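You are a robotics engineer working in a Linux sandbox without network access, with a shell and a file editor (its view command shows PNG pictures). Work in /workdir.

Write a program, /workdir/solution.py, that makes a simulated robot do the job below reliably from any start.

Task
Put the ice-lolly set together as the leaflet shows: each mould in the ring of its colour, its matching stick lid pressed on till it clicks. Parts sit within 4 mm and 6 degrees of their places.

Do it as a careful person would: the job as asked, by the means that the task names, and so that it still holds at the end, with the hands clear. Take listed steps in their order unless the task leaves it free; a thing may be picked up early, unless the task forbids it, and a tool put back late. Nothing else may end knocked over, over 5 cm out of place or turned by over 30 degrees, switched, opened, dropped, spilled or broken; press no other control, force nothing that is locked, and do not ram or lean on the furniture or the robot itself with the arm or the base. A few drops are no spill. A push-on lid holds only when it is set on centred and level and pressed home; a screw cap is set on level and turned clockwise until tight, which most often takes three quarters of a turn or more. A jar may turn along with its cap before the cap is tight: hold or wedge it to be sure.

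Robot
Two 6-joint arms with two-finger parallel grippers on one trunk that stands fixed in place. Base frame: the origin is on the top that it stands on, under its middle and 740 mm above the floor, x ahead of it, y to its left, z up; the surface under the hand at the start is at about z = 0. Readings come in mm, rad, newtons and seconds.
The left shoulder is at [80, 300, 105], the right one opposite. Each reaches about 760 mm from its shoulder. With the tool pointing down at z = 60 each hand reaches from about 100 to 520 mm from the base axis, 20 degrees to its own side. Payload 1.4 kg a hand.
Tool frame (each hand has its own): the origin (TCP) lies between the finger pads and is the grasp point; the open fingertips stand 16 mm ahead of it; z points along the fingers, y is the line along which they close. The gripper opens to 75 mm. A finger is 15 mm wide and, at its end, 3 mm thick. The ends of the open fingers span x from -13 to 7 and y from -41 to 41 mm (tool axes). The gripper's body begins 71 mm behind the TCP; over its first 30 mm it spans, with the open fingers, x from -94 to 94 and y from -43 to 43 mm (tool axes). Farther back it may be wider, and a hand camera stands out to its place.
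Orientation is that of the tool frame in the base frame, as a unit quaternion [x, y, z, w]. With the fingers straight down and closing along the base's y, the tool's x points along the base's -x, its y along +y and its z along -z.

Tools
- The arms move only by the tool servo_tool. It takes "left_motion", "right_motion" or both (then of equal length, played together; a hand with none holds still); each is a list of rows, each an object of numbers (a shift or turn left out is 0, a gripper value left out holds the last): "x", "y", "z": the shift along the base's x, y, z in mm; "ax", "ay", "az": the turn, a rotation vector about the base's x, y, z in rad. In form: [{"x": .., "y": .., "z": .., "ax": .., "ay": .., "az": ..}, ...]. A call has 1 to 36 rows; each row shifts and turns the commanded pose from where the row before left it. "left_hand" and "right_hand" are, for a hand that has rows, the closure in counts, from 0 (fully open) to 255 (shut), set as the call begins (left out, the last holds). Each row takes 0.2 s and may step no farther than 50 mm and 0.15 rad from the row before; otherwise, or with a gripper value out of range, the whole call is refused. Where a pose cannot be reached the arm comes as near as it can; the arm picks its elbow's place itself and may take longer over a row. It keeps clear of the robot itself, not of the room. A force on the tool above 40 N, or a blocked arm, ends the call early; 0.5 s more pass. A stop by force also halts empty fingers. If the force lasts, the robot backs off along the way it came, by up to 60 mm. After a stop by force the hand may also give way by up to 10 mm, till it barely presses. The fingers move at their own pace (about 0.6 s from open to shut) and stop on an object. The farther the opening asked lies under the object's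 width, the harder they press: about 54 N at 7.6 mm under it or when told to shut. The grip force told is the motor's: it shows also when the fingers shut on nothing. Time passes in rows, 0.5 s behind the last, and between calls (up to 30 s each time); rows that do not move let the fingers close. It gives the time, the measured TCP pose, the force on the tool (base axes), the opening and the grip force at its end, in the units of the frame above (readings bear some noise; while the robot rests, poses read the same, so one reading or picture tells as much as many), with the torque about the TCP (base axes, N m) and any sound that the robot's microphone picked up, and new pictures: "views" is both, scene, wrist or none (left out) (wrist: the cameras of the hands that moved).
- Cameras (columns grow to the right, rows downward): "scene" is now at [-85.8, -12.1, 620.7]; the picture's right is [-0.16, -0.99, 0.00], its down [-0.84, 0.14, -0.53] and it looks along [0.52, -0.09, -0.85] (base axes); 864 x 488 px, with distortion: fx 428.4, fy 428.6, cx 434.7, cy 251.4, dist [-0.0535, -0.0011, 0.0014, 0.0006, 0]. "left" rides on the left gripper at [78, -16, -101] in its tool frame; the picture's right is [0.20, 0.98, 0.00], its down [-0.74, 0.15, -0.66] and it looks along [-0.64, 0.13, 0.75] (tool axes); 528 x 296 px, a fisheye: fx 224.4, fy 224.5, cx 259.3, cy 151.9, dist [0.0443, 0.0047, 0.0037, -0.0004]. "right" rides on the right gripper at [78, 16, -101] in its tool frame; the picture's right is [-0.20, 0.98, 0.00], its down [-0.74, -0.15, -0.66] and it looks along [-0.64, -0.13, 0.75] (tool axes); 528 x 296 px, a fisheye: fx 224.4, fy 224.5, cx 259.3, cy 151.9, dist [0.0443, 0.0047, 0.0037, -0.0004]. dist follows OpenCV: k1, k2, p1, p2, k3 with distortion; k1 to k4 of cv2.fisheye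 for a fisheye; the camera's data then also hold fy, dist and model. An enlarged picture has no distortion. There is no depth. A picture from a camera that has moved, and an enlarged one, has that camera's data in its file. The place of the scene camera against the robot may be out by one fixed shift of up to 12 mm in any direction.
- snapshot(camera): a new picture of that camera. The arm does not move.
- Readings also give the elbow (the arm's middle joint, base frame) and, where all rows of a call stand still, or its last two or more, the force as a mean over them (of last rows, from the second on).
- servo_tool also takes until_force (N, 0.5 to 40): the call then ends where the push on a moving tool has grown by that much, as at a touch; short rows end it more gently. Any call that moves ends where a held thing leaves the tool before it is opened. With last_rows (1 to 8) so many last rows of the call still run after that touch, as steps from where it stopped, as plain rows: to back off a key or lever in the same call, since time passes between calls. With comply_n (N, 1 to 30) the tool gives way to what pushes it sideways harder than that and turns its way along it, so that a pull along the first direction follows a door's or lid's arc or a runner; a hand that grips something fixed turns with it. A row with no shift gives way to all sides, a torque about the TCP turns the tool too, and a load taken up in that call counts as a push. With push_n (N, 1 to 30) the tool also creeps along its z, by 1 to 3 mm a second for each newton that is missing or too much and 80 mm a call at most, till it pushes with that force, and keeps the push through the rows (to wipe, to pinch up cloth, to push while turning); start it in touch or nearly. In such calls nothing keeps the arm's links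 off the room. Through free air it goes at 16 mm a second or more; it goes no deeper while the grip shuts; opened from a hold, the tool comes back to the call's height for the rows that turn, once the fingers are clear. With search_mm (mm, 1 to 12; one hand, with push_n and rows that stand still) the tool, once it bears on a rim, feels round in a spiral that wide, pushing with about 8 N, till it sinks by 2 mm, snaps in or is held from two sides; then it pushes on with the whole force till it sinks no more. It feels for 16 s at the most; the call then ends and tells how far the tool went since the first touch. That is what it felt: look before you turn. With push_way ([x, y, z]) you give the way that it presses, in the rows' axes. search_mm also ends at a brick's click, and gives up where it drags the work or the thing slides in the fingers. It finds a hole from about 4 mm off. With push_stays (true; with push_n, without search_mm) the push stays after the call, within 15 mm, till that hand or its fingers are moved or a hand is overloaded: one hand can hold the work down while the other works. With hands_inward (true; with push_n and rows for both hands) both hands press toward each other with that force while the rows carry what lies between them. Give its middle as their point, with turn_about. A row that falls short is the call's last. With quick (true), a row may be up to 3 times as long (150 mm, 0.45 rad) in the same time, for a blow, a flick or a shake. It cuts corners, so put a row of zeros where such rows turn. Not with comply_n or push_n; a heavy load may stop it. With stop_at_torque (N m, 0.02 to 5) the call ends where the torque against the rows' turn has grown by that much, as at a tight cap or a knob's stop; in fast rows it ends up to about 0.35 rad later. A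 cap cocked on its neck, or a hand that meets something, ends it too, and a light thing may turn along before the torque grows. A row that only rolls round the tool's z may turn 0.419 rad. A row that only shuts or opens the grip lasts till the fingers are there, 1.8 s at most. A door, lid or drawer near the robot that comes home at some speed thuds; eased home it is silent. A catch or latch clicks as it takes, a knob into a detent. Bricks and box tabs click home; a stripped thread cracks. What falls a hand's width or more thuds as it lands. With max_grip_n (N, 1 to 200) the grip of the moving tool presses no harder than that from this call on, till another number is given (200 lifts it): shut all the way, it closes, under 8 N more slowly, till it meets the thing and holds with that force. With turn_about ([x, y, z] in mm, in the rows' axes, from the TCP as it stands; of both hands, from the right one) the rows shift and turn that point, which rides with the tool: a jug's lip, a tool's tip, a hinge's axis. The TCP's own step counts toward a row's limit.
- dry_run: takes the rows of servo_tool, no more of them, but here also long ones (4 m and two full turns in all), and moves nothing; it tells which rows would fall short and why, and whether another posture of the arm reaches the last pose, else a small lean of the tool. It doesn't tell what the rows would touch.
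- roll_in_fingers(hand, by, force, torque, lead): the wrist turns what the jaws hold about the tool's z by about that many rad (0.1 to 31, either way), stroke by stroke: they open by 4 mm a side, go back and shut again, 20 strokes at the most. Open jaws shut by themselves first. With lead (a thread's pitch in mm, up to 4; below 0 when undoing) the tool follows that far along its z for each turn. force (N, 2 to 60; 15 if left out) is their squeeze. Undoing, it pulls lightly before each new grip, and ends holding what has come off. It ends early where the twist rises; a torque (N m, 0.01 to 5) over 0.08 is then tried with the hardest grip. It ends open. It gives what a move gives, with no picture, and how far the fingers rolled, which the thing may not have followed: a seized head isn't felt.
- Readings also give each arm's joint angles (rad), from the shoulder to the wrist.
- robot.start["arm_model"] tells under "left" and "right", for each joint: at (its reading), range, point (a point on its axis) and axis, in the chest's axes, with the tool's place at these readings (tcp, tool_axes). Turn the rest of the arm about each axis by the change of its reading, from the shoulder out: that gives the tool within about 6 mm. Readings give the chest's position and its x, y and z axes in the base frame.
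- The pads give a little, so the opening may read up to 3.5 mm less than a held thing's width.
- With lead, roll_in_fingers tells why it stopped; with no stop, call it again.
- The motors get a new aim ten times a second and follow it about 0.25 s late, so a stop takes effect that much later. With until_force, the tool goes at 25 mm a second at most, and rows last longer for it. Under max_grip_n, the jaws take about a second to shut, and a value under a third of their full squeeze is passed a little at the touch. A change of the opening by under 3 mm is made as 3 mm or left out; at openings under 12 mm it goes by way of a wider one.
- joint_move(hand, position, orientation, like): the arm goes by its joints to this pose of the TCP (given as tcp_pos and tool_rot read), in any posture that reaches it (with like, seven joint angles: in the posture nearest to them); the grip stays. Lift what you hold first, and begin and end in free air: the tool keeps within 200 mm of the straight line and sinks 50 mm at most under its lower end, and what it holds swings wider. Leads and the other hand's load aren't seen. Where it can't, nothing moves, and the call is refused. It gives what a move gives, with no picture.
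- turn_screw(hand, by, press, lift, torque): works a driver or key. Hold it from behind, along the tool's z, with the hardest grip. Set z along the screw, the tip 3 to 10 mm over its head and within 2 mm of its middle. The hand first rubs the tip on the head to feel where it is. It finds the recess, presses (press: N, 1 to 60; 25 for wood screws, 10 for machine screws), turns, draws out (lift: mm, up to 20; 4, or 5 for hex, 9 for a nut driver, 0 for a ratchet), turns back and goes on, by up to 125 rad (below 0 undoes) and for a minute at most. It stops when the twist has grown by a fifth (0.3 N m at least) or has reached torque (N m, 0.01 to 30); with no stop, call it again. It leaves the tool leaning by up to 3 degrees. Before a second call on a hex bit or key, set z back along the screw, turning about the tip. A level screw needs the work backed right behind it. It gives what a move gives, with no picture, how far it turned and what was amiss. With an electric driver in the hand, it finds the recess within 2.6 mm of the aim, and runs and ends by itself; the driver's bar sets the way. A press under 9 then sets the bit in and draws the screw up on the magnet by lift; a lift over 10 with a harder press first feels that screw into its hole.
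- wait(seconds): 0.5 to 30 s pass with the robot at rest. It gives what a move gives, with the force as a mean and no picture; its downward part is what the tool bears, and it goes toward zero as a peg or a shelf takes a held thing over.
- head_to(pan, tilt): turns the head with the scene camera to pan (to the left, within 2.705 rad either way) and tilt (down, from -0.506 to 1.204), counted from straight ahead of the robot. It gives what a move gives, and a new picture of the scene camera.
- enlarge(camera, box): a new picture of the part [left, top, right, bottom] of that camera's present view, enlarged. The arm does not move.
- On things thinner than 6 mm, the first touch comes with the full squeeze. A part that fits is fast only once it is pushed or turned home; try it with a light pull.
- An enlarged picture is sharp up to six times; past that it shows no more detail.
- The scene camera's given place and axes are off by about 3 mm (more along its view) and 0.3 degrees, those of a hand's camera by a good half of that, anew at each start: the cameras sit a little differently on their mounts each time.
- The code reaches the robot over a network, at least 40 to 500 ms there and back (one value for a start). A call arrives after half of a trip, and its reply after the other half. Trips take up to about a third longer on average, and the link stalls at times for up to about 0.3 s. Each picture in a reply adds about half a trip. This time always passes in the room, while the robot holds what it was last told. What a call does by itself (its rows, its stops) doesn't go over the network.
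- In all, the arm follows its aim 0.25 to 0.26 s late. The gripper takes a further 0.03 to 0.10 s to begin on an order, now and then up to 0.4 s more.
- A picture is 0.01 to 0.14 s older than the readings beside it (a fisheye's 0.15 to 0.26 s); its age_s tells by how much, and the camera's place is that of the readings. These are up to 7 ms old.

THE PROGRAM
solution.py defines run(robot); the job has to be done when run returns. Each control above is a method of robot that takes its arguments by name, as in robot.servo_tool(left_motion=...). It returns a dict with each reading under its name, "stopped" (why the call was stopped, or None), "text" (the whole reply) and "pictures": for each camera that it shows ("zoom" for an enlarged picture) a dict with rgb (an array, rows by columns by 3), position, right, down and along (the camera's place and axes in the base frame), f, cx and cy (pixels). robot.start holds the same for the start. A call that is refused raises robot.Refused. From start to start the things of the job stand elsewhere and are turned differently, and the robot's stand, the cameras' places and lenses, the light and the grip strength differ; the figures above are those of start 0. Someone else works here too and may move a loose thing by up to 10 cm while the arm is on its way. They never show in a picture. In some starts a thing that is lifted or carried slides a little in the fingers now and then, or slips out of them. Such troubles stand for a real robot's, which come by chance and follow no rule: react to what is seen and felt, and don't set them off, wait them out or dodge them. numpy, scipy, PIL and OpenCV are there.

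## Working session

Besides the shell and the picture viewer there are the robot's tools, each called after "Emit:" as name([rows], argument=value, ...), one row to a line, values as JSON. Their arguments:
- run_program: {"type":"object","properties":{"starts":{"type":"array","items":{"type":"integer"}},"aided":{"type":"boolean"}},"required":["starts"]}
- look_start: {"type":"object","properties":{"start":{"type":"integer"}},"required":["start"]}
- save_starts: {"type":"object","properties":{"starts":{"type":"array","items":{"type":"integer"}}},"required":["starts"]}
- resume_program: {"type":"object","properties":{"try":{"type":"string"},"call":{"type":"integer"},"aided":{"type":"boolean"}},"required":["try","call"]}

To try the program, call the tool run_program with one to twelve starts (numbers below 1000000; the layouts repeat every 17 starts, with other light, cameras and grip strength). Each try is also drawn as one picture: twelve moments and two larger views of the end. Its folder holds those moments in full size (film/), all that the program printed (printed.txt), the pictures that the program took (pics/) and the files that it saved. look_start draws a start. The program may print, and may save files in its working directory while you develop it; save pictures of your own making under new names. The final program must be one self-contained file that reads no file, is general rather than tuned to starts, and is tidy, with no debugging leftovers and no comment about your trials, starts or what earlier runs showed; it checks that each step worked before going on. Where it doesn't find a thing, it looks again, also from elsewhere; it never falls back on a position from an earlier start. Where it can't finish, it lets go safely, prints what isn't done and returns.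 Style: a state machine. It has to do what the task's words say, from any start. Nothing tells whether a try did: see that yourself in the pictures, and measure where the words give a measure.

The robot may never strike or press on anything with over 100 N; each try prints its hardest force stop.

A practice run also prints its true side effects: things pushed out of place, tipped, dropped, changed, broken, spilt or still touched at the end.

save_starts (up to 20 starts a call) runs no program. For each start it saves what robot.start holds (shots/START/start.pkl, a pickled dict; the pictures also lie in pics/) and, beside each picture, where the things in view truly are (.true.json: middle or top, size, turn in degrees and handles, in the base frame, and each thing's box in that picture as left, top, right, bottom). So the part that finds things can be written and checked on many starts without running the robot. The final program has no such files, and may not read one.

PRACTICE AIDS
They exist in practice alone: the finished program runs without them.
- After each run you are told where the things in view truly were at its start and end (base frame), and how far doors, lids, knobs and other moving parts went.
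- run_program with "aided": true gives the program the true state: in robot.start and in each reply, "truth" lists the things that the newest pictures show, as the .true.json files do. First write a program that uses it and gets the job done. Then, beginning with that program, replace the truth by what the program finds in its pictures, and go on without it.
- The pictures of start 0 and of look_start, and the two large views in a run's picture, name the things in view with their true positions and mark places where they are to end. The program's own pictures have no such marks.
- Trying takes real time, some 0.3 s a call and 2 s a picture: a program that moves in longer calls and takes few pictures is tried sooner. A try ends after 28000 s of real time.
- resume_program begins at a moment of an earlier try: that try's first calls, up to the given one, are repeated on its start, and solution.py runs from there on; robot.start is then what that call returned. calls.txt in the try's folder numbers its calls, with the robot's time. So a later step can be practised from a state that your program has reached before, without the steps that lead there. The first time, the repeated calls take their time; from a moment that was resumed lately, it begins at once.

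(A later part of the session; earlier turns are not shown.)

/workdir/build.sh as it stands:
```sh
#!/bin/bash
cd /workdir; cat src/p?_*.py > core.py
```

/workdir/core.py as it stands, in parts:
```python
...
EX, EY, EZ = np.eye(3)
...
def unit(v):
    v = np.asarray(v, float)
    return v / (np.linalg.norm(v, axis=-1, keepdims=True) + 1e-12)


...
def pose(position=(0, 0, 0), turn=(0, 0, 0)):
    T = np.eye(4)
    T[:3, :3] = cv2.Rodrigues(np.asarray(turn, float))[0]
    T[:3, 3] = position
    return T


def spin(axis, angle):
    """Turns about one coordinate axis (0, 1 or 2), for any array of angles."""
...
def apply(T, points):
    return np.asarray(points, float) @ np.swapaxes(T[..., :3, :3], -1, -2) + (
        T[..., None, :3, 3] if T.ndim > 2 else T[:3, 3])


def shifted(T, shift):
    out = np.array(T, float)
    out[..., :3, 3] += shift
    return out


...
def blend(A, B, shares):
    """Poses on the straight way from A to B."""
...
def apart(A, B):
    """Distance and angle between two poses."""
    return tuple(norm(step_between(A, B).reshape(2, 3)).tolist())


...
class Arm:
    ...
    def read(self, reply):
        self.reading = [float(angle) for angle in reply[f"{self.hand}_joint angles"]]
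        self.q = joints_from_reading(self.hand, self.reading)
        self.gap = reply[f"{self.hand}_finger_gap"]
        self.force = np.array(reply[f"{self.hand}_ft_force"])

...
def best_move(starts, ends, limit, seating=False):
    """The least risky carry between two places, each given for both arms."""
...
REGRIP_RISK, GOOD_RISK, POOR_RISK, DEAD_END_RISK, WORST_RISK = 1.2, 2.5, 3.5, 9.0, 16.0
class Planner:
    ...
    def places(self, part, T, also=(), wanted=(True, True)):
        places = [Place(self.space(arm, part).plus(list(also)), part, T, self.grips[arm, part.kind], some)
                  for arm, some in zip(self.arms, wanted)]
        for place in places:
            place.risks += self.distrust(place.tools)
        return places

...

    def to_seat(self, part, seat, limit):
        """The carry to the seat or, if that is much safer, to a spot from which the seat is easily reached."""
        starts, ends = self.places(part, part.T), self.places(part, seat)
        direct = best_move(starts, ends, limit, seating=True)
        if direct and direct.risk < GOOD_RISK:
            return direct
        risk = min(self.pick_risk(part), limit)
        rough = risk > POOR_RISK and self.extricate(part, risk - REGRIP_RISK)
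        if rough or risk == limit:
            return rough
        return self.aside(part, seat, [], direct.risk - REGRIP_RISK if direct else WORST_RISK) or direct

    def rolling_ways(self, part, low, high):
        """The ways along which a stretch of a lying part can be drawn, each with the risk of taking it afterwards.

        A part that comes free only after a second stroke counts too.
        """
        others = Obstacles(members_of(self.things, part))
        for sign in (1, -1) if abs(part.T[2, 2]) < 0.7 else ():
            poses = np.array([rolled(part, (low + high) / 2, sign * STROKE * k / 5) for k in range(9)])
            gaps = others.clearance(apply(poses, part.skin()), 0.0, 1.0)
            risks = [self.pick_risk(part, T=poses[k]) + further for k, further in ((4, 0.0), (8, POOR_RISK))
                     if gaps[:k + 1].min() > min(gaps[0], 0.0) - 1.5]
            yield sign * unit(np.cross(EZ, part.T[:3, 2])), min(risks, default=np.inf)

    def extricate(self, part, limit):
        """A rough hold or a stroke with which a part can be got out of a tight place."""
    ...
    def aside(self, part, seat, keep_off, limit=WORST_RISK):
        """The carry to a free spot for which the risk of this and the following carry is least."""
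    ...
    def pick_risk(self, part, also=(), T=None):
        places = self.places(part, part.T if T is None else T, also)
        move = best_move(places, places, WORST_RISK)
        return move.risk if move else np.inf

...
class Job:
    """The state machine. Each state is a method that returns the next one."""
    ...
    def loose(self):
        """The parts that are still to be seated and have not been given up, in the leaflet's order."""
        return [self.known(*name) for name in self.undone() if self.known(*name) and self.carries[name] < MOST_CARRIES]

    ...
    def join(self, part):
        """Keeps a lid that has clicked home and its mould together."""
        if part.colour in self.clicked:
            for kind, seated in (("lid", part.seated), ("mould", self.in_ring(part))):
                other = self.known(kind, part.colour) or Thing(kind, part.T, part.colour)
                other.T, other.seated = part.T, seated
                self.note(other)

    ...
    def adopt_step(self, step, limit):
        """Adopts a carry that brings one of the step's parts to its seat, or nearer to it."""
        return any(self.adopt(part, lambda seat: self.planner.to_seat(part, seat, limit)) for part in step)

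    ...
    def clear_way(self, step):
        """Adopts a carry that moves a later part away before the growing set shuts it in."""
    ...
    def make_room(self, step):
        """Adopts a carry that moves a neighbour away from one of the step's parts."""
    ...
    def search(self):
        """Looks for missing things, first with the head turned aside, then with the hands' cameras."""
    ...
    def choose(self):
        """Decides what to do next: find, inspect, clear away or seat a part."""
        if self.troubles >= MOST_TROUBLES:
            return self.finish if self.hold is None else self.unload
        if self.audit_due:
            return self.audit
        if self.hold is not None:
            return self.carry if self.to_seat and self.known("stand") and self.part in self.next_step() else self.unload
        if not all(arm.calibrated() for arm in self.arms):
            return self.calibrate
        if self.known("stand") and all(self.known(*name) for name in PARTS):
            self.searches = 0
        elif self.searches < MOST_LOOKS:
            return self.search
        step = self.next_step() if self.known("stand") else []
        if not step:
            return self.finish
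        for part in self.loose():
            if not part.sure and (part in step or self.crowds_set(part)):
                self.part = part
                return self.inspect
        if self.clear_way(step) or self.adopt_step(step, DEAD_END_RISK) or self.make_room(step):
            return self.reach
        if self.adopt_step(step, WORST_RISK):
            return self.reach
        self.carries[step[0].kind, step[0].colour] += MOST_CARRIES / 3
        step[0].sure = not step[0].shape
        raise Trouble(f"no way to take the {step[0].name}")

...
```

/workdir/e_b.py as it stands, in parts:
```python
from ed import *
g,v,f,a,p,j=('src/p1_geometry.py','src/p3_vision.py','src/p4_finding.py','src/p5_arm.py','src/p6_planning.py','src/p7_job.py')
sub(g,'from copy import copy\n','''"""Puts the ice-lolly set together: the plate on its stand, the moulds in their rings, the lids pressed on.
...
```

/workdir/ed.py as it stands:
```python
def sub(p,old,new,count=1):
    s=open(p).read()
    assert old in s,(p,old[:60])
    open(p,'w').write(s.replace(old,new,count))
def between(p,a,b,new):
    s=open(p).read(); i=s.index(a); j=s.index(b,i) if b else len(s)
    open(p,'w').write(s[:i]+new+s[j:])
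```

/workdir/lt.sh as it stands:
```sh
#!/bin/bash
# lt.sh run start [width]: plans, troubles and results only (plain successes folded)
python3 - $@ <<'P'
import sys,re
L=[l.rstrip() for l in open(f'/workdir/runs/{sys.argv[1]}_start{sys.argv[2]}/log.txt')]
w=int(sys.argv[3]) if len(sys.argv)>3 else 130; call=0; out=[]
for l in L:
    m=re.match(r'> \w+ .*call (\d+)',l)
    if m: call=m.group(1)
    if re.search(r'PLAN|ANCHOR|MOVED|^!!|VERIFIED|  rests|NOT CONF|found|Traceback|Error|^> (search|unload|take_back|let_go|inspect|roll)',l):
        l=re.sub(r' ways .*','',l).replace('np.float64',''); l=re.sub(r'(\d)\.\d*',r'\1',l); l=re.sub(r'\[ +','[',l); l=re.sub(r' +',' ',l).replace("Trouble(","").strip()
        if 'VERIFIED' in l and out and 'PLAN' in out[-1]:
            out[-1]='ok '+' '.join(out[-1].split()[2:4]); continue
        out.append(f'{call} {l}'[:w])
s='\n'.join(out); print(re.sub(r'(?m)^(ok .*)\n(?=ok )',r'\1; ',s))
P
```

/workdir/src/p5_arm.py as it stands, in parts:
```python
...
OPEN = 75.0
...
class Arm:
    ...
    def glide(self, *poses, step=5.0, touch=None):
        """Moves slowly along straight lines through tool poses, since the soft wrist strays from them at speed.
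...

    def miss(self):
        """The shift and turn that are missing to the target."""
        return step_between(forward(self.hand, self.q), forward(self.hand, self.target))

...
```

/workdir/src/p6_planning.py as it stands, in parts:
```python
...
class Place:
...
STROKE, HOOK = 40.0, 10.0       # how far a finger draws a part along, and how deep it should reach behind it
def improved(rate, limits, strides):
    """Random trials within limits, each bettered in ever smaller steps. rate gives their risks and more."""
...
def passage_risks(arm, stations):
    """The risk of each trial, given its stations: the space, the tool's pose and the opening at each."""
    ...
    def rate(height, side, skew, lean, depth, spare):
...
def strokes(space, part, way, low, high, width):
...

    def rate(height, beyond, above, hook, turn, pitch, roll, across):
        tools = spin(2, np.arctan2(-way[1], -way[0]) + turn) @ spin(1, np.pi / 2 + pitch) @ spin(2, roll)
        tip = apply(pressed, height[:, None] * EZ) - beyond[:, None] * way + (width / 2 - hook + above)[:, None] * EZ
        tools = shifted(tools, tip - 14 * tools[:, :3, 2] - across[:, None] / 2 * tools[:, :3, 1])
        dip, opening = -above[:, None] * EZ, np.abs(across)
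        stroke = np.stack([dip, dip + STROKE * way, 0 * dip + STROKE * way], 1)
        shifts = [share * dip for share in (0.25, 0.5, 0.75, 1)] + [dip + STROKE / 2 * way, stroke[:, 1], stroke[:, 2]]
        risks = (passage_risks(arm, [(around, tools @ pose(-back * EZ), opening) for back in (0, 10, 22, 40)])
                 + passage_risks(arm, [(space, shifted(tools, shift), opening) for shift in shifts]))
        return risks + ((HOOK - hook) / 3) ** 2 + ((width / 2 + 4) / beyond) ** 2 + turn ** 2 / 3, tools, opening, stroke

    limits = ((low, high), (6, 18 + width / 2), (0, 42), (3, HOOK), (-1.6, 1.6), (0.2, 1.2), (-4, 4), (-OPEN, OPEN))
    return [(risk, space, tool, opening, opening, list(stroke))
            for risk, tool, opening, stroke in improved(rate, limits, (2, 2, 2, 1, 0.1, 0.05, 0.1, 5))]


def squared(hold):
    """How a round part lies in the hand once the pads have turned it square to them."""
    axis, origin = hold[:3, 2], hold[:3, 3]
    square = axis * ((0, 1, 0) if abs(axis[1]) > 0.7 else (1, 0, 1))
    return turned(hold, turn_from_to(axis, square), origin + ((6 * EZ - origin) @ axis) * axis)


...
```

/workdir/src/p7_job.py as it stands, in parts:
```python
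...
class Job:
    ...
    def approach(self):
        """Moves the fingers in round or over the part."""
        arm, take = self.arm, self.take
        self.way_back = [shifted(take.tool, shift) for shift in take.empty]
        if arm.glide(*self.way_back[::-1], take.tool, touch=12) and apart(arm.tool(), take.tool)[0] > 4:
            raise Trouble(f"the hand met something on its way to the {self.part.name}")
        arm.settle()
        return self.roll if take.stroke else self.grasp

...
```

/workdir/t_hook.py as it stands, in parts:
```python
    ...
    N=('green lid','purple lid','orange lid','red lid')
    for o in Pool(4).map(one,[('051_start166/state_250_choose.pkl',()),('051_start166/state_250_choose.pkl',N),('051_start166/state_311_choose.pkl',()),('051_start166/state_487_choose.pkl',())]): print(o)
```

```bash
cd /workdir && cat > e_c.py <<'E'
from ed import *
P5='src/p5_arm.py'; P6='src/p6_planning.py'; P7='src/p7_job.py'
between(P6,'    def rate(height, beyond, above, hook','def squared(','''    def rate(height, beyond, above, hook, turn, pitch, roll, across):
        spot, opening = height[:, None] * EZ, np.abs(across)
        tools = spin(2, np.arctan2(-way[1], -way[0]) + turn) @ spin(1, np.pi / 2 + pitch) @ spin(2, roll)
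        onward = (beyond / np.cos(turn))[:, None] * unit(tools[:, :3, 2] * (1, 1, 0))
        tip = apply(part.T, spot) + onward + above[:, None] * EZ
        tools = shifted(tools, tip - 14 * tools[:, :3, 2] - across[:, None] / 2 * tools[:, :3, 1])
        dip = np.minimum(apply(pressed, spot) + (width / 2 - hook[:, None]) - tip, 0) * EZ
        stroke = np.stack([dip, dip + STROKE * way, 0 * dip + STROKE * way], 1)
        shifts = [share * dip for share in (0.25, 0.5, 0.75, 1)] + [dip + STROKE / 2 * way, stroke[:, 1], stroke[:, 2]]
        risks = (passage_risks(arm, [(around, tools @ pose(-back * EZ), opening) for back in (0, 10, 22, 40)])
                 + passage_risks(arm, [(space, shifted(tools, shift), opening) for shift in shifts]))
        risks += ((HOOK - hook) / 3) ** 2 + ((width / 2 + 3) / beyond) ** 2 + turn ** 2 / 2
        return risks, tools, opening, stroke

    limits = ((low, high), (5, 18 + width / 2), (0, 16 + width / 2), (3, HOOK), (-1.2, 1.2), (0.2, 1.2), (-4, 4),
              (-OPEN, OPEN))
    return [(risk, space, tool, opening, opening, list(stroke))
            for risk, tool, opening, stroke in improved(rate, limits, (2, 2, 2, 1, 0.1, 0.05, 0.1, 5))]


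''')
sub(P5,'''    def miss(self):
''','''    def creep(self, *poses, touch):
        """Glides in short stages, and makes up in each for what the hand has strayed in the one before."""
        for end in poses:
            start = self.tool(self.target)
            count = 1 + int(apart(start, end)[0] / 12)
            for stage in blend(start, end, np.arange(1, count + 1) / count):
                self.lead = self.lead + 0.7 * self.miss()
                if self.glide(stage, step=3.0, touch=touch):
                    return True
        return False

    def miss(self):
''')
sub(P7,'''        if arm.glide(*self.way_back[::-1], take.tool, touch=12) and apart(arm.tool(), take.tool)[0] > 4:
''','''        advance = arm.glide if self.put else arm.creep
        if advance(*self.way_back[::-1], take.tool, touch=12) and apart(arm.tool(), take.tool)[0] > 4:
''')
E
PYTHONPATH=. python3 e_c.py && ./build.sh && time python3 t_hook.py; ls runs/04[1-3]_start{115,132,149}/state_2[4-9]*choose* runs/038_start47/state_2[4-9]*choose* runs/036_start30/state_2[4-9]*choose* 2>/dev/null| sed 's/runs.//; s/state_//; s/_choose.pkl//' | tr '\n' ' '
```

```text
051_start166/state_250_choose.pkl -() lid [ 414.9 -330.2   28.4] axis [-0.21, -0.9, -0.37] pick inf
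  left stroke 8 way [-1.   0.2] on 0.3 r9.2 op 71 dip -27 z [0.78, -0.57, -0.27] gap part 2.0 world 2.5 low 1.3
  left stroke 16 way [-1.   0.2] on 0.6 r59.5 op 72 dip -20 z [0.88, -0.38, -0.28] gap part -1.0 world -0.9 low 2.1
  right stroke 8 way [-1.   0.2] on 0.3 r4.7 op 70 dip -27 z [0.77, -0.56, -0.32] gap part 1.3 world 1.6 low 4.6
  right stroke 16 way [-1.   0.2] on 0.6 r37.0 op 73 dip -20 z [0.73, -0.24, -0.65] gap part -0.3 world 0.2 low 1.3
051_start166/state_250_choose.pkl -('green lid', 'purple lid', 'orange lid', 'red lid') lid [ 414.9 -330.2   28.4] axis [-0.21, -0.9, -0.37] pick inf
  left stroke 8 way [-1.   0.2] on 0.3 r5.3 op 61 dip -28 z [0.77, -0.59, -0.25] gap part 1.9 world 2.2 low 2.5
  left stroke 16 way [-1.   0.2] on 0.6 r59.5 op 72 dip -20 z [0.88, -0.38, -0.28] gap part -1.0 world -0.9 low 2.1
  right stroke 8 way [-1.   0.2] on 0.3 r4.7 op 70 dip -27 z [0.77, -0.56, -0.32] gap part 1.3 world 1.6 low 4.6
  right stroke 16 way [-1.   0.2] on 0.6 r1.1 op 68 dip -13 z [0.85, -0.12, -0.51] gap part 4.8 world 5.1 low 5.4
051_start166/state_311_choose.pkl -() lid [ 413.3 -315.6   28.3] axis [0.43, -0.84, 0.32] pick inf
  left pinch 8 r8.9 open 17
  left stroke 8 way [-0.9 -0.5] on 0.4 r3.0 op 61 dip -20 z [0.94, -0.2, -0.28] gap part 4.2 world 8.2 low 2.9
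  left stroke 16 way [-0.9 -0.5] on 5.0 r33.2 op 46 dip -23 z [0.96, -0.21, -0.2] gap part -0.1 world -0.1 low 3.5
  right pinch 8 r2.0 open 14
  right stroke 8 way [-0.9 -0.5] on 0.4 r1.1 op 71 dip -12 z [0.73, 0.26, -0.63] gap part 6.1 world 7.7 low 3.9
  right stroke 16 way [-0.9 -0.5] on 5.0 r74.7 op 73 dip -21 z [0.93, -0.03, -0.38] gap part -1.5 world -0.9 low 13.2
051_start166/state_487_choose.pkl -() lid [ 452.1 -266.8   27.6] axis [0.95, -0.02, 0.32] pick inf
  left stroke 8 way [-0. -1.] on 3.8 rinf op 29 dip -23 z [-0.15, 0.56, -0.81] gap part 15.0 world -17.8 low -26.0
  right stroke 8 way [-0. -1.] on 3.8 r4.4 op 74 dip -20 z [0.8, 0.41, -0.44] gap part 3.8 world 4.7 low 2.2
036_start30/253 036_start30/256 036_start30/274 036_start30/293 038_start47/253 038_start47/256 038_start47/278 038_start47/298 041_start115/261 041_start115/285 041_start115/288 042_start132/247 042_start132/250 042_start132/268 042_start132/290 043_start115/252 043_start115/255 043_start115/275 043_start115/296 043_start149/244 043_start149/247 043_start149/265 043_start149/268 043_start149/286 
real	0m50.294s
user	1m35.182s
sys	0m2.748s
```

```bash
cd /workdir && python3 - <<'E'
import glob,re,collections
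rows=[]
for f in sorted(glob.glob('runs/04[1-5]_start*/log.txt')+glob.glob('runs/051_start*/log.txt')):
    s=int(re.search(r'start(\d+)',f).group(1)); L=open(f).read().split('\n')
    for i,l in enumerate(L):
        m=re.search(r'PLAN (\w+ ?\w*) \[.*? (left|right) w(\d+) lean \S+ r([\d.]+) to (SEAT|ROLL|PINCH|\[)',l)
        if m:
            bad=False
            for k in L[i+1:]:
                if 'PLAN' in k: break
                if k.startswith('!!'): bad=True
            rows.append((s%17,m.group(1),float(m.group(4)),m.group(5),bad))
print(len(rows))
for kind in ('SEAT','[','PINCH','ROLL'):
    out=[]
    for a,b in ((0,1),(1,2),(2,2.5),(2.5,3.5),(3.5,5),(5,99)):
        r=[x for x in rows if x[3]==kind and a<=x[2]<b]; out.append(f'{a}-{b}: {sum(x[4] for x in r)}/{len(r)}')
    print(kind,' | '.join(out))
print(collections.Counter((x[0],x[1],x[3]) for x in rows if x[2]>=3.0))
print(collections.Counter((x[0],x[1],x[3]) for x in rows if x[3] in('PINCH','ROLL')))
E
```

```text
896
SEAT 0-1: 22/603 | 1-2: 5/41 | 2-2.5: 1/13 | 2.5-3.5: 0/2 | 3.5-5: 0/0 | 5-99: 0/0
[ 0-1: 3/58 | 1-2: 7/124 | 2-2.5: 1/15 | 2.5-3.5: 0/6 | 3.5-5: 0/1 | 5-99: 0/0
PINCH 0-1: 0/9 | 1-2: 0/5 | 2-2.5: 1/1 | 2.5-3.5: 1/1 | 3.5-5: 0/0 | 5-99: 0/0
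ROLL 0-1: 0/0 | 1-2: 0/0 | 2-2.5: 0/0 | 2.5-3.5: 0/5 | 3.5-5: 1/7 | 5-99: 0/5
Counter({(13, 'yellow lid', 'ROLL'): 15, (14, 'green mould', '['): 1, (2, 'red lid', 'ROLL'): 1})
Counter({(13, 'yellow lid', 'ROLL'): 15, (13, 'yellow lid', 'PINCH'): 6, (10, 'purple lid', 'PINCH'): 4, (12, 'red lid', 'PINCH'): 3, (0, 'yellow lid', 'PINCH'): 2, (9, 'yellow lid', 'PINCH'): 1, (2, 'orange lid', 'ROLL'): 1, (2, 'red lid', 'ROLL'): 1})
```

```bash
cd /workdir && cat > e_c.py <<'E'
from ed import *
P5='src/p5_arm.py'; P6='src/p6_planning.py'; P7='src/p7_job.py'
between(P6,'    def to_seat(','    def rolling_ways(','''    def to_seat(self, part, seat, limit):
        """The carry to the seat or, if that is much safer, to a spot from which the seat is easily reached.

        The limit is for the risk of getting the part from where it is.
        """
        starts, ends = self.places(part, part.T), self.places(part, seat)
        direct = best_move(starts, ends, WORST_RISK, seating=True)
        if direct and direct.risk < GOOD_RISK:
            return direct
        risk = self.pick_risk(part)
        rough = risk > POOR_RISK and self.extricate(part, min(risk - REGRIP_RISK, limit))
        if rough or risk >= limit:
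            return rough
        return self.aside(part, seat, [], direct.risk - REGRIP_RISK if direct else WORST_RISK) or direct

''')
sub(P7,'''        if self.clear_way(step) or self.adopt_step(step, DEAD_END_RISK) or self.make_room(step):
            return self.reach
        if self.adopt_step(step, WORST_RISK):
            return self.reach
''','''        if (self.clear_way(step) or self.adopt_step(step, POOR_RISK) or self.make_room(step)
                or self.adopt_step(step, WORST_RISK)):
            return self.reach
''')
E
PYTHONPATH=. python3 e_c.py && ./build.sh && cat > x_yellow.py <<'E'
import sys
sys.path.insert(0,'/workdir')
import dev
from core import *
def run(robot):
    Job.next_step=lambda self:[p for p in self.loose() if p.name=='yellow lid']
    Job.clear_way=lambda self,step:False
    dev.STOP=lambda J,name: name=='grasp' and J.part.name=='yellow lid' and J.hold is not None
    dev.run(robot)
E
cp x_yellow.py solution.py
```

```text
(no output)
```

Emit:
run_program(starts=[13,30,47,115,132,166], aided=true)

```text
start 13: the program ran to its end; ended at 475 s after 160 calls; force stops 0; side effects: lo yellow lid is still touched; picture: runs/052_start13/film.png
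truly, at the start (base frame, mm): steel lolly stand middle [326.0, 43.0, 34.0], turned 178.0 degrees; white rack plate middle [235.0, -321.0, 25.0], turned -99.0 degrees; green lolly mould middle [468.0, 426.0, 51.0], turned 84.0 degrees; purple lolly mould middle [489.0, 337.0, 51.0], turned -72.0 degrees; orange lolly mould middle [499.0, 78.0, 43.0], turned -37.0 degrees; yellow lolly mould middle [276.0, 425.0, 51.0], turned 176.0 degrees; red lolly mould middle [254.0, 342.0, 51.0], turned -24.0 degrees; blue lolly mould middle [315.0, 136.0, 25.0], turned 127.0 degrees; blue stick lid middle [498.0, -104.0, 24.0], turned -131.0 degrees; yellow stick lid middle [418.0, -324.0, 32.0], turned -131.0 degrees; red stick lid middle [493.0, -397.0, 56.0], turned -94.0 degrees; orange stick lid middle [374.0, -185.0, 32.0], turned 92.0 degrees; green stick lid middle [357.0, -392.0, 32.0], turned -71.0 degrees; purple stick lid middle [418.0, -392.0, 56.0], turned -94.0 degrees; right mould board middle [377.0, -309.0, 32.0], turned -94.0 degrees; left mould board middle [375.0, 325.0, 22.0], turned -90.0 degrees
truly, at the end (base frame, mm): steel lolly stand middle [326.0, 43.0, 34.0], turned 178.0 degrees; white rack plate middle [235.0, -321.0, 25.0], turned -99.0 degrees; green lolly mould middle [468.0, 426.0, 51.0], turned 84.0 degrees; purple lolly mould middle [489.0, 337.0, 51.0], turned -72.0 degrees; orange lolly mould middle [499.0, 78.0, 43.0], turned -37.0 degrees; yellow lolly mould middle [276.0, 425.0, 51.0], turned 176.0 degrees; red lolly mould middle [254.0, 342.0, 51.0], turned -24.0 degrees; blue lolly mould middle [315.0, 136.0, 25.0], turned 127.0 degrees; blue stick lid middle [498.0, -104.0, 24.0], turned -131.0 degrees; yellow stick lid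 middle [361.0, -337.0, 63.0], turned 179.0 degrees; red stick lid middle [180.0, -114.0, 17.0], turned -48.0 degrees; orange stick lid middle [356.0, -87.0, 17.0], turned -151.0 degrees; green stick lid middle [151.0, 54.0, 17.0], turned -2.0 degrees; purple stick lid middle [166.0, 239.0, 24.0], turned 69.0 degrees; right mould board middle [377.0, -309.0, 32.0], turned -94.0 degrees
calls 160 undone 13 carries 6 troubles 0 real 535s cpu 133s

start 30: the program ran to its end; ended at 526 s after 167 calls; force stops 0; side effects: lo yellow lid is still touched; picture: runs/052_start30/film.png
truly, at the start (base frame, mm): steel lolly stand middle [326.0, 43.0, 34.0], turned 178.0 degrees; white rack plate middle [235.0, -321.0, 25.0], turned -99.0 degrees; green lolly mould middle [468.0, 426.0, 51.0], turned 84.0 degrees; purple lolly mould middle [489.0, 337.0, 51.0], turned -72.0 degrees; orange lolly mould middle [499.0, 78.0, 43.0], turned -37.0 degrees; yellow lolly mould middle [276.0, 425.0, 51.0], turned 176.0 degrees; red lolly mould middle [254.0, 342.0, 51.0], turned -24.0 degrees; blue lolly mould middle [315.0, 136.0, 25.0], turned 127.0 degrees; blue stick lid middle [498.0, -104.0, 24.0], turned -131.0 degrees; yellow stick lid middle [418.0, -324.0, 32.0], turned -131.0 degrees; orange stick lid middle [374.0, -185.0, 32.0], turned 92.0 degrees; green stick lid middle [357.0, -392.0, 32.0], turned -71.0 degrees; purple stick lid middle [418.0, -392.0, 56.0], turned -94.0 degrees; right mould board middle [377.0, -309.0, 32.0], turned -94.0 degrees; left mould board middle [375.0, 325.0, 22.0], turned -90.0 degrees; small teal t-shirt middle [369.0, 549.0, 43.0], its own corners (two of the hem, then the upper outer ends) [[363.0,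 614.0, 5.0], [372.0, 556.0, 5.0], [263.0, 513.0, 5.0], [444.0, 602.0, 5.0]], the middle of its top edge [347.0, 503.0, 12.0], 16% lying open
truly, at the end (base frame, mm): steel lolly stand middle [326.0, 43.0, 34.0], turned 178.0 degrees; white rack plate middle [235.0, -321.0, 25.0], turned -99.0 degrees; green lolly mould middle [468.0, 426.0, 51.0], turned 84.0 degrees; purple lolly mould middle [489.0, 337.0, 51.0], turned -72.0 degrees; orange lolly mould middle [499.0, 78.0, 43.0], turned -37.0 degrees; yellow lolly mould middle [276.0, 425.0, 51.0], turned 176.0 degrees; red lolly mould middle [254.0, 342.0, 51.0], turned -24.0 degrees; blue lolly mould middle [315.0, 136.0, 25.0], turned 127.0 degrees; blue stick lid middle [498.0, -104.0, 24.0], turned -131.0 degrees; yellow stick lid middle [359.0, -333.0, 68.0], turned -174.0 degrees; red stick lid middle [173.0, -482.0, 17.0], turned -99.0 degrees; orange stick lid middle [232.0, -92.0, 17.0], turned -147.0 degrees; green stick lid middle [141.0, 94.0, 17.0], turned -83.0 degrees; purple stick lid middle [141.0, -82.0, 17.0], turned 17.0 degrees; right mould board middle [377.0, -309.0, 32.0], turned -94.0 degrees
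calls 167 undone 13 carries 6 troubles 0 real 657s cpu 183s

start 47: the program ran to its end; ended at 493 s after 161 calls; force stops 0; side effects: lo yellow lid is still touched; picture: runs/052_start47/film.png
truly, at the start (base frame, mm): steel lolly stand middle [326.0, 43.0, 34.0], turned 178.0 degrees; white rack plate middle [235.0, -321.0, 25.0], turned -99.0 degrees; green lolly mould middle [468.0, 426.0, 51.0], turned 84.0 degrees; purple lolly mould middle [489.0, 337.0, 51.0], turned -72.0 degrees; orange lolly mould middle [499.0, 78.0, 43.0], turned -37.0 degrees; yellow lolly mould middle [276.0, 425.0, 51.0], turned 176.0 degrees; red lolly mould middle [254.0, 342.0, 51.0], turned -24.0 degrees; blue lolly mould middle [315.0, 136.0, 25.0], turned 127.0 degrees; blue stick lid middle [498.0, -104.0, 24.0], turned -131.0 degrees; yellow stick lid middle [418.0, -324.0, 32.0], turned -131.0 degrees; red stick lid middle [493.0, -397.0, 56.0], turned -94.0 degrees; orange stick lid middle [374.0, -185.0, 32.0], turned 92.0 degrees; green stick lid middle [357.0, -392.0, 32.0], turned -71.0 degrees; purple stick lid middle [418.0, -392.0, 56.0], turned -94.0 degrees; right mould board middle [377.0, -309.0, 32.0], turned -94.0 degrees; left mould board middle [375.0, 325.0, 22.0], turned -90.0 degrees
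truly, at the end (base frame, mm): steel lolly stand middle [326.0, 43.0, 34.0], turned 178.0 degrees; white rack plate middle [235.0, -321.0, 25.0], turned -99.0 degrees; green lolly mould middle [468.0, 426.0, 51.0], turned 84.0 degrees; purple lolly mould middle [489.0, 337.0, 51.0], turned -72.0 degrees; orange lolly mould middle [499.0, 78.0, 43.0], turned -37.0 degrees; yellow lolly mould middle [276.0, 425.0, 51.0], turned 176.0 degrees; red lolly mould middle [254.0, 342.0, 51.0], turned -24.0 degrees; blue lolly mould middle [315.0, 136.0, 25.0], turned 127.0 degrees; blue stick lid middle [498.0, -104.0, 24.0], turned -131.0 degrees; yellow stick lid middle [357.0, -330.0, 65.0], turned -178.0 degrees; red stick lid middle [167.0, 224.0, 17.0], turned 155.0 degrees; orange stick lid middle [268.0, -93.0, 17.0], turned -159.0 degrees; green stick lid middle [157.0, -12.0, 17.0], turned 1.0 degrees; purple stick lid middle [182.0, -152.0, 17.0], turned 71.0 degrees; right mould board middle [377.0, -309.0, 32.0], turned -94.0 degrees
calls 161 undone 13 carries 6 troubles 0 real 586s cpu 169s

start 115: the program ran to its end; ended at 541 s after 165 calls; force stops 0; side effects: lo yellow lid is still touched; picture: runs/052_start115/film.png
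truly, at the start (base frame, mm): steel lolly stand middle [326.0, 43.0, 34.0], turned 178.0 degrees; white rack plate middle [235.0, -321.0, 25.0], turned -99.0 degrees; green lolly mould middle [468.0, 426.0, 51.0], turned 84.0 degrees; purple lolly mould middle [489.0, 337.0, 51.0], turned -72.0 degrees; orange lolly mould middle [499.0, 78.0, 43.0], turned -37.0 degrees; yellow lolly mould middle [276.0, 425.0, 51.0], turned 176.0 degrees; red lolly mould middle [254.0, 342.0, 51.0], turned -24.0 degrees; blue lolly mould middle [315.0, 136.0, 25.0], turned 127.0 degrees; blue stick lid middle [498.0, -104.0, 24.0], turned -131.0 degrees; yellow stick lid middle [418.0, -324.0, 32.0], turned -131.0 degrees; red stick lid middle [493.0, -397.0, 56.0], turned -94.0 degrees; orange stick lid middle [374.0, -185.0, 32.0], turned 92.0 degrees; green stick lid middle [357.0, -392.0, 32.0], turned -71.0 degrees; purple stick lid middle [418.0, -392.0, 56.0], turned -94.0 degrees; right mould board middle [377.0, -309.0, 32.0], turned -94.0 degrees; left mould board middle [375.0, 325.0, 22.0], turned -90.0 degrees
truly, at the end (base frame, mm): steel lolly stand middle [326.0, 43.0, 34.0], turned 178.0 degrees; white rack plate middle [236.0, -321.0, 25.0], turned -99.0 degrees; green lolly mould middle [468.0, 426.0, 51.0], turned 84.0 degrees; purple lolly mould middle [489.0, 337.0, 51.0], turned -72.0 degrees; orange lolly mould middle [499.0, 78.0, 43.0], turned -37.0 degrees; yellow lolly mould middle [276.0, 425.0, 51.0], turned 176.0 degrees; red lolly mould middle [254.0, 342.0, 51.0], turned -24.0 degrees; blue lolly mould middle [315.0, 136.0, 25.0], turned 127.0 degrees; blue stick lid middle [498.0, -104.0, 24.0], turned -131.0 degrees; yellow stick lid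 middle [361.0, -342.0, 63.0], turned -175.0 degrees; red stick lid middle [257.0, -112.0, 17.0], turned 47.0 degrees; orange stick lid middle [155.0, 200.0, 17.0], turned 87.0 degrees; green stick lid middle [136.0, -98.0, 17.0], turned -66.0 degrees; purple stick lid middle [162.0, 279.0, 17.0], turned 19.0 degrees; right mould board middle [377.0, -309.0, 32.0], turned -94.0 degrees
calls 165 undone 13 carries 6 troubles 0 real 636s cpu 176s

start 132: the program ran to its end; ended at 579 s after 171 calls; force stops 0; side effects: lo yellow lid is still touched; picture: runs/052_start132/film.png
truly, at the start (base frame, mm): steel lolly stand middle [326.0, 43.0, 34.0], turned 178.0 degrees; white rack plate middle [235.0, -321.0, 25.0], turned -99.0 degrees; green lolly mould middle [468.0, 426.0, 51.0], turned 84.0 degrees; purple lolly mould middle [489.0, 337.0, 51.0], turned -72.0 degrees; orange lolly mould middle [499.0, 78.0, 43.0], turned -37.0 degrees; yellow lolly mould middle [276.0, 425.0, 51.0], turned 176.0 degrees; red lolly mould middle [254.0, 342.0, 51.0], turned -24.0 degrees; blue lolly mould middle [315.0, 136.0, 25.0], turned 127.0 degrees; blue stick lid middle [498.0, -104.0, 24.0], turned -131.0 degrees; yellow stick lid middle [418.0, -324.0, 32.0], turned -131.0 degrees; orange stick lid middle [374.0, -185.0, 32.0], turned 92.0 degrees; green stick lid middle [357.0, -392.0, 32.0], turned -71.0 degrees; purple stick lid middle [418.0, -392.0, 56.0], turned -94.0 degrees; right mould board middle [377.0, -309.0, 32.0], turned -94.0 degrees; left mould board middle [375.0, 325.0, 22.0], turned -90.0 degrees; small teal t-shirt middle [369.0, 549.0, 43.0], its own corners (two of the hem, then the upper outer ends) [[363.0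, 614.0, 5.0], [372.0, 556.0, 5.0], [263.0, 513.0, 5.0], [444.0, 602.0, 5.0]], the middle of its top edge [347.0, 503.0, 12.0], 16% lying open
truly, at the end (base frame, mm): steel lolly stand middle [326.0, 43.0, 34.0], turned 178.0 degrees; white rack plate middle [235.0, -321.0, 25.0], turned -99.0 degrees; green lolly mould middle [468.0, 426.0, 51.0], turned 84.0 degrees; purple lolly mould middle [489.0, 337.0, 51.0], turned -72.0 degrees; orange lolly mould middle [499.0, 78.0, 43.0], turned -37.0 degrees; yellow lolly mould middle [276.0, 425.0, 51.0], turned 176.0 degrees; red lolly mould middle [254.0, 342.0, 51.0], turned -24.0 degrees; blue lolly mould middle [315.0, 136.0, 25.0], turned 127.0 degrees; blue stick lid middle [498.0, -104.0, 24.0], turned -131.0 degrees; yellow stick lid middle [360.0, -338.0, 60.0], turned -178.0 degrees; red stick lid middle [169.0, 224.0, 17.0], turned 126.0 degrees; orange stick lid middle [266.0, -94.0, 17.0], turned -160.0 degrees; green stick lid middle [158.0, -13.0, 17.0], turned 1.0 degrees; purple stick lid middle [181.0, -152.0, 17.0], turned 71.0 degrees; right mould board middle [377.0, -309.0, 32.0], turned -94.0 degrees
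calls 171 undone 13 carries 6 troubles 0 real 658s cpu 173s

start 166: the program ran to its end; ended at 469 s after 169 calls; force stops 0; side effects: lo yellow lid is still touched; picture: runs/052_start166/film.png
truly, at the start (base frame, mm): steel lolly stand middle [326.0, 43.0, 34.0], turned 178.0 degrees; white rack plate middle [235.0, -321.0, 25.0], turned -99.0 degrees; green lolly mould middle [468.0, 426.0, 51.0], turned 84.0 degrees; purple lolly mould middle [489.0, 337.0, 51.0], turned -72.0 degrees; orange lolly mould middle [499.0, 78.0, 43.0], turned -37.0 degrees; yellow lolly mould middle [276.0, 425.0, 51.0], turned 176.0 degrees; red lolly mould middle [254.0, 342.0, 51.0], turned -24.0 degrees; blue lolly mould middle [315.0, 136.0, 25.0], turned 127.0 degrees; blue stick lid middle [498.0, -104.0, 24.0], turned -131.0 degrees; yellow stick lid middle [418.0, -324.0, 32.0], turned -131.0 degrees; orange stick lid middle [374.0, -185.0, 32.0], turned 92.0 degrees; green stick lid middle [357.0, -392.0, 32.0], turned -71.0 degrees; purple stick lid middle [418.0, -392.0, 56.0], turned -94.0 degrees; right mould board middle [377.0, -309.0, 32.0], turned -94.0 degrees; left mould board middle [375.0, 325.0, 22.0], turned -90.0 degrees; small teal t-shirt middle [369.0, 549.0, 43.0], its own corners (two of the hem, then the upper outer ends) [[363.0, 614.0, 5.0], [372.0, 556.0, 5.0], [263.0, 513.0, 5.0], [444.0, 602.0, 5.0]], the middle of its top edge [347.0, 503.0, 12.0], 16% lying open
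truly, at the end (base frame, mm): steel lolly stand middle [326.0, 43.0, 34.0], turned 178.0 degrees; white rack plate middle [235.0, -321.0, 25.0], turned -99.0 degrees; green lolly mould middle [468.0, 426.0, 51.0], turned 84.0 degrees; purple lolly mould middle [489.0, 337.0, 51.0], turned -72.0 degrees; orange lolly mould middle [499.0, 78.0, 43.0], turned -37.0 degrees; yellow lolly mould middle [276.0, 425.0, 51.0], turned 176.0 degrees; red lolly mould middle [254.0, 342.0, 51.0], turned -24.0 degrees; blue lolly mould middle [315.0, 136.0, 25.0], turned 127.0 degrees; blue stick lid middle [498.0, -104.0, 24.0], turned -131.0 degrees; yellow stick lid middle [360.0, -331.0, 65.0], turned -178.0 degrees; red stick lid middle [177.0, 156.0, 17.0], turned -54.0 degrees; orange stick lid middle [218.0, -107.0, 17.0], turned -151.0 degrees; green stick lid middle [152.0, -3.0, 17.0], turned -71.0 degrees; purple stick lid middle [153.0, -147.0, 17.0], turned -83.0 degrees; right mould board middle [377.0, -309.0, 32.0], turned -94.0 degrees
calls 169 undone 13 carries 6 troubles 0 real 543s cpu 137s
```

```bash
cd /workdir; for s in 13 30 47 115 132 166; do echo "== $s"; ./lt.sh 052 $s 110 | grep -v "inspect\|rests\|lid rack"; done
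```

```text
== 13
47 found yellow lid [417 -327 31] t112
50 PLAN orange lid [375 -185 31] t127 right w43 lean 97 r1 to [366 -86 20] t71
69 PLAN red lid [494 -397 56 ] t0 right w16 lean 75 r0 to [188 -103 20] t71
88 PLAN purple lid [419 -391 56 ] t0 right w16 lean -38 r0 to [159 240 20] t71
103 MOVED purple stick lid [156, 252, 17] -> [166, 239, 24] t 112 call 105
108 PLAN green lid [358 -391 32] t113 right w8 lean -75 r1 to [151 49 20] t71
127 PLAN yellow lid [417 -327 31] t112 right w73 lean 92 r1 to ROLL
139 > roll yellow lid call 139
139 MOVED yellow stick lid [418, -324, 32] -> [384, -314, 32] t 112 call 140
141 found yellow lid [385 -313 32] t113
151 PLAN yellow lid [385 -313 32] t113 right w8 lean -75 r1 to [318 -493 20] t71
== 30
49 found yellow lid [418 -324 32] t112
52 PLAN orange lid [375 -185 31 ] t127 left w43 lean -83 r1 to [242 -90 20] t71
72 PLAN red lid [494 -397 56] t1 right w16 lean 75 r0 to [179 -476 20] t71
92 PLAN purple lid [418 -391 56] t0 right w16 lean 68 r0 to [143 -69 20] t71
111 PLAN green lid [358 -391 32] t113 right w16 lean 105 r1 to [141 104 20] t71
133 PLAN yellow lid [418 -324 32] t112 right w61 lean 92 r1 to ROLL
146 > roll yellow lid call 146
146 MOVED yellow stick lid [418, -324, 32] -> [383, -318, 32] t 112 call 147
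148 found yellow lid [383 -317 32] t113
158 PLAN yellow lid [383 -317 32] t113 right w8 lean 90 r2 to [356 -100 20] t71
== 47
47 found yellow lid [419 -327 31] t112
50 PLAN orange lid [374 -185 31] t127 right w43 lean 113 r1 to [276 -92 20] t71
68 PLAN red lid [493 -397 55] t0 right w16 lean -23 r0 to [170 218 20] t71
88 PLAN purple lid [418 -392 56 ] t0 right w16 lean 68 r0 to [173 -146 20] t71
110 PLAN green lid [357 -391 32] t113 right w8 lean -75 r1 to [157 -16 20] t71
129 PLAN yellow lid [419 -327 31] t112 right w74 lean 92 r1 to ROLL
141 > roll yellow lid call 141
141 MOVED yellow stick lid [418, -324, 32] -> [384, -315, 32] t 112 call 142
143 found yellow lid [384 -314 32] t113
153 PLAN yellow lid [384 -314 32] t113 right w8 lean 90 r2 to [393 -88 20] t71
== 115
49 found yellow lid [417 -324 33 ] t112
52 PLAN orange lid [375 -185 31] t127 left w8 lean -75 r1 to [147 197 20] t71
72 PLAN red lid [494 -397 55] t1 right w16 lean 68 r0 to [247 -112 20] t71
93 PLAN purple lid [418 -392 56] t0 right w16 lean 68 r0 to [173 276 20] t71
114 PLAN green lid [357 -391 32] t113 right w8 lean -75 r1 to [130 -99 20] t71
132 PLAN yellow lid [417 -324 33 ] t112 right w75 lean 91 r1 to ROLL
145 > roll yellow lid call 145
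145 MOVED yellow stick lid [418, -324, 32] -> [383, -316, 32] t 112 call 146
147 found yellow lid [383 -316 32] t113
157 PLAN yellow lid [383 -316 32] t113 right w8 lean -75 r1 to [398 -103 20] t71
== 132
47 found yellow lid [418 -325 31] t112
50 PLAN orange lid [374 -185 31] t127 right w43 lean 113 r1 to [276 -92 20] t71
68 PLAN red lid [493 -397 55] t0 right w16 lean -23 r0 to [170 218 20] t71
92 PLAN purple lid [418 -392 56 ] t0 right w16 lean 68 r0 to [173 -146 20] t71
116 PLAN green lid [357 -391 32] t113 right w8 lean -75 r1 to [157 -16 20] t71
138 PLAN yellow lid [418 -325 31] t112 right w74 lean 90 r1 to ROLL
151 > roll yellow lid call 151
151 MOVED yellow stick lid [418, -324, 32] -> [384, -315, 32] t 112 call 152
153 found yellow lid [384 -315 32] t113
163 PLAN yellow lid [384 -315 32] t113 right w8 lean -75 r1 to [398 -103 20] t71
== 166
49 found yellow lid [417 -325 33] t112
52 PLAN orange lid [374 -185 31] t127 left w8 lean -67 r1 to [227 -113 20] t71
73 PLAN red lid [493 -397 56] t0 right w16 lean 75 r0 to [180 166 20] t71
93 PLAN purple lid [418 -392 56 ] t0 right w16 lean 67 r0 to [159 -148 20] t71
114 PLAN green lid [357 -391 32] t113 right w16 lean 105 r1 to [151 6 20] t71
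136 PLAN yellow lid [417 -325 33] t112 right w73 lean 92 r1 to ROLL
149 > roll yellow lid call 149
149 MOVED yellow stick lid [418, -324, 32] -> [384, -316, 32] t 112 call 150
151 found yellow lid [384 -315 32] t113
161 PLAN yellow lid [384 -315 32] t113 right w8 lean 90 r2 to [379 -93 20] t71
```

```bash
cd /workdir
cat > solution.py <<'E'
import sys
sys.path.insert(0,'/workdir')
import dev
from core import *
def run(robot):
    Job.next_step=lambda self:[p for p in self.loose() if p.name=='yellow lid']
    Job.clear_way=lambda self,step:False
    dev.STOP=lambda J,name: name=='grasp' and J.part.name=='yellow lid' and J.hold is not None
    n=487 if robot.start['time']>800 else 311
    dev.run(robot,f'051_start166/state_{n}_choose.pkl','survey')
E
sed -n '311p;487p' runs/051_start166/calls.txt; grep -n "^> choose.*call \(311\|487\)" runs/051_start166/log.txt; awk '$1>=308 && $1<=312 || $1>=484 && $1<=488' runs/051_start166/calls.txt | cut -c1-80
```

```text
311 642.5 s enlarge
487 1013.8 s enlarge
399:> choose  call 311
664:> choose  call 487
308 642.2 s enlarge
309 642.3 s enlarge
310 642.4 s enlarge
311 642.5 s enlarge
312 663.5 s servo_tool
484 1005.8 s snapshot
485 1013.6 s servo_tool
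486 1013.6 s snapshot
487 1013.8 s enlarge
488 1035.3 s servo_tool
```

Emit:
resume_program(try="051_start166", call=487, aided=true)

```text
start 166: the program ran to its end; ended at 1272 s after 106 calls; force stops 0; side effects: lo yellow lid is still touched; picture: runs/053_start166/film.png
truly, at the start (base frame, mm): steel lolly stand middle [326.0, 43.0, 34.0], turned 178.0 degrees; white rack plate middle [235.0, -321.0, 25.0], turned -99.0 degrees; green lolly mould middle [468.0, 426.0, 51.0], turned 84.0 degrees; purple lolly mould middle [489.0, 337.0, 51.0], turned -72.0 degrees; orange lolly mould middle [499.0, 78.0, 43.0], turned -37.0 degrees; yellow lolly mould middle [276.0, 425.0, 51.0], turned 176.0 degrees; red lolly mould middle [254.0, 342.0, 51.0], turned -24.0 degrees; blue lolly mould middle [315.0, 136.0, 25.0], turned 127.0 degrees; blue stick lid middle [498.0, -104.0, 24.0], turned -131.0 degrees; yellow stick lid middle [418.0, -324.0, 32.0], turned -131.0 degrees; orange stick lid middle [374.0, -185.0, 32.0], turned 92.0 degrees; green stick lid middle [357.0, -392.0, 32.0], turned -71.0 degrees; purple stick lid middle [418.0, -392.0, 56.0], turned -94.0 degrees; right mould board middle [377.0, -309.0, 32.0], turned -94.0 degrees; left mould board middle [375.0, 325.0, 22.0], turned -90.0 degrees; small teal t-shirt middle [369.0, 549.0, 43.0], its own corners (two of the hem, then the upper outer ends) [[363.0, 614.0, 5.0], [372.0, 556.0, 5.0], [263.0, 513.0, 5.0], [444.0, 602.0, 5.0]], the middle of its top edge [347.0, 503.0, 12.0], 16% lying open
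truly, at the end (base frame, mm): steel lolly stand middle [326.0, 43.0, 34.0], turned 178.0 degrees; white rack plate middle [326.0, 43.0, 67.0], turned 179.0 degrees; green lolly mould middle [391.0, 87.0, 55.0], turned 5.0 degrees; purple lolly mould middle [263.0, 90.0, 55.0], turned -140.0 degrees; orange lolly mould middle [325.0, -3.0, 55.0], turned -49.0 degrees; yellow lolly mould middle [260.0, -2.0, 55.0], turned 53.0 degrees; red lolly mould middle [388.0, -4.0, 55.0], turned -21.0 degrees; blue lolly mould middle [326.0, 90.0, 55.0], turned 133.0 degrees; blue stick lid middle [498.0, -104.0, 24.0], turned -131.0 degrees; yellow stick lid middle [362.0, -351.0, 45.0], turned -150.0 degrees; red stick lid middle [388.0, -4.0, 89.0], turned -34.0 degrees; orange stick lid middle [325.0, -3.0, 89.0], turned 162.0 degrees; green stick lid middle [139.0, -11.0, 17.0], turned -59.0 degrees; purple stick lid middle [192.0, -87.0, 17.0], turned -75.0 degrees; right mould board middle [377.0, -310.0, 32.0], turned -94.0 degrees
calls 593 undone 4 carries 4 troubles 2 real 204s cpu 93s
```

```bash
cd /workdir; ./lt.sh 053 166 130 | grep -v "rests\|lid rack"
```

```text
497 PLAN yellow lid [444 -266 25 ] t71 right w75 lean -126 r8 to ROLL
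510 > roll yellow lid call 510
510 MOVED yellow stick lid [445, -266, 25] -> [445, -312, 25] t 71 call 511
512 found yellow lid [445 -311 25] t71 unsure
522 > inspect yellow lid call 522
522 found yellow lid [443 -310 24] t70
525 PLAN yellow lid [443 -310 24] t70 right w73 lean -111 r4 to ROLL
538 > roll yellow lid call 538
538 MOVED yellow stick lid [445, -312, 25] -> [425, -342, 25] t 71 call 539
540 found yellow lid [424 -341 25] t71 unsure
550 > inspect yellow lid call 550
550 found yellow lid [425 -342 24] t71
553 PLAN yellow lid [425 -342 24] t71 right w75 lean -87 r1 to ROLL
566 > roll yellow lid call 566
566 MOVED yellow stick lid [425, -342, 25] -> [399, -354, 25] t 71 call 567
568 found yellow lid [399 -354 25] t71
578 PLAN yellow lid [399 -354 25] t71 right w8 lean -83 r1 to PINCH
```

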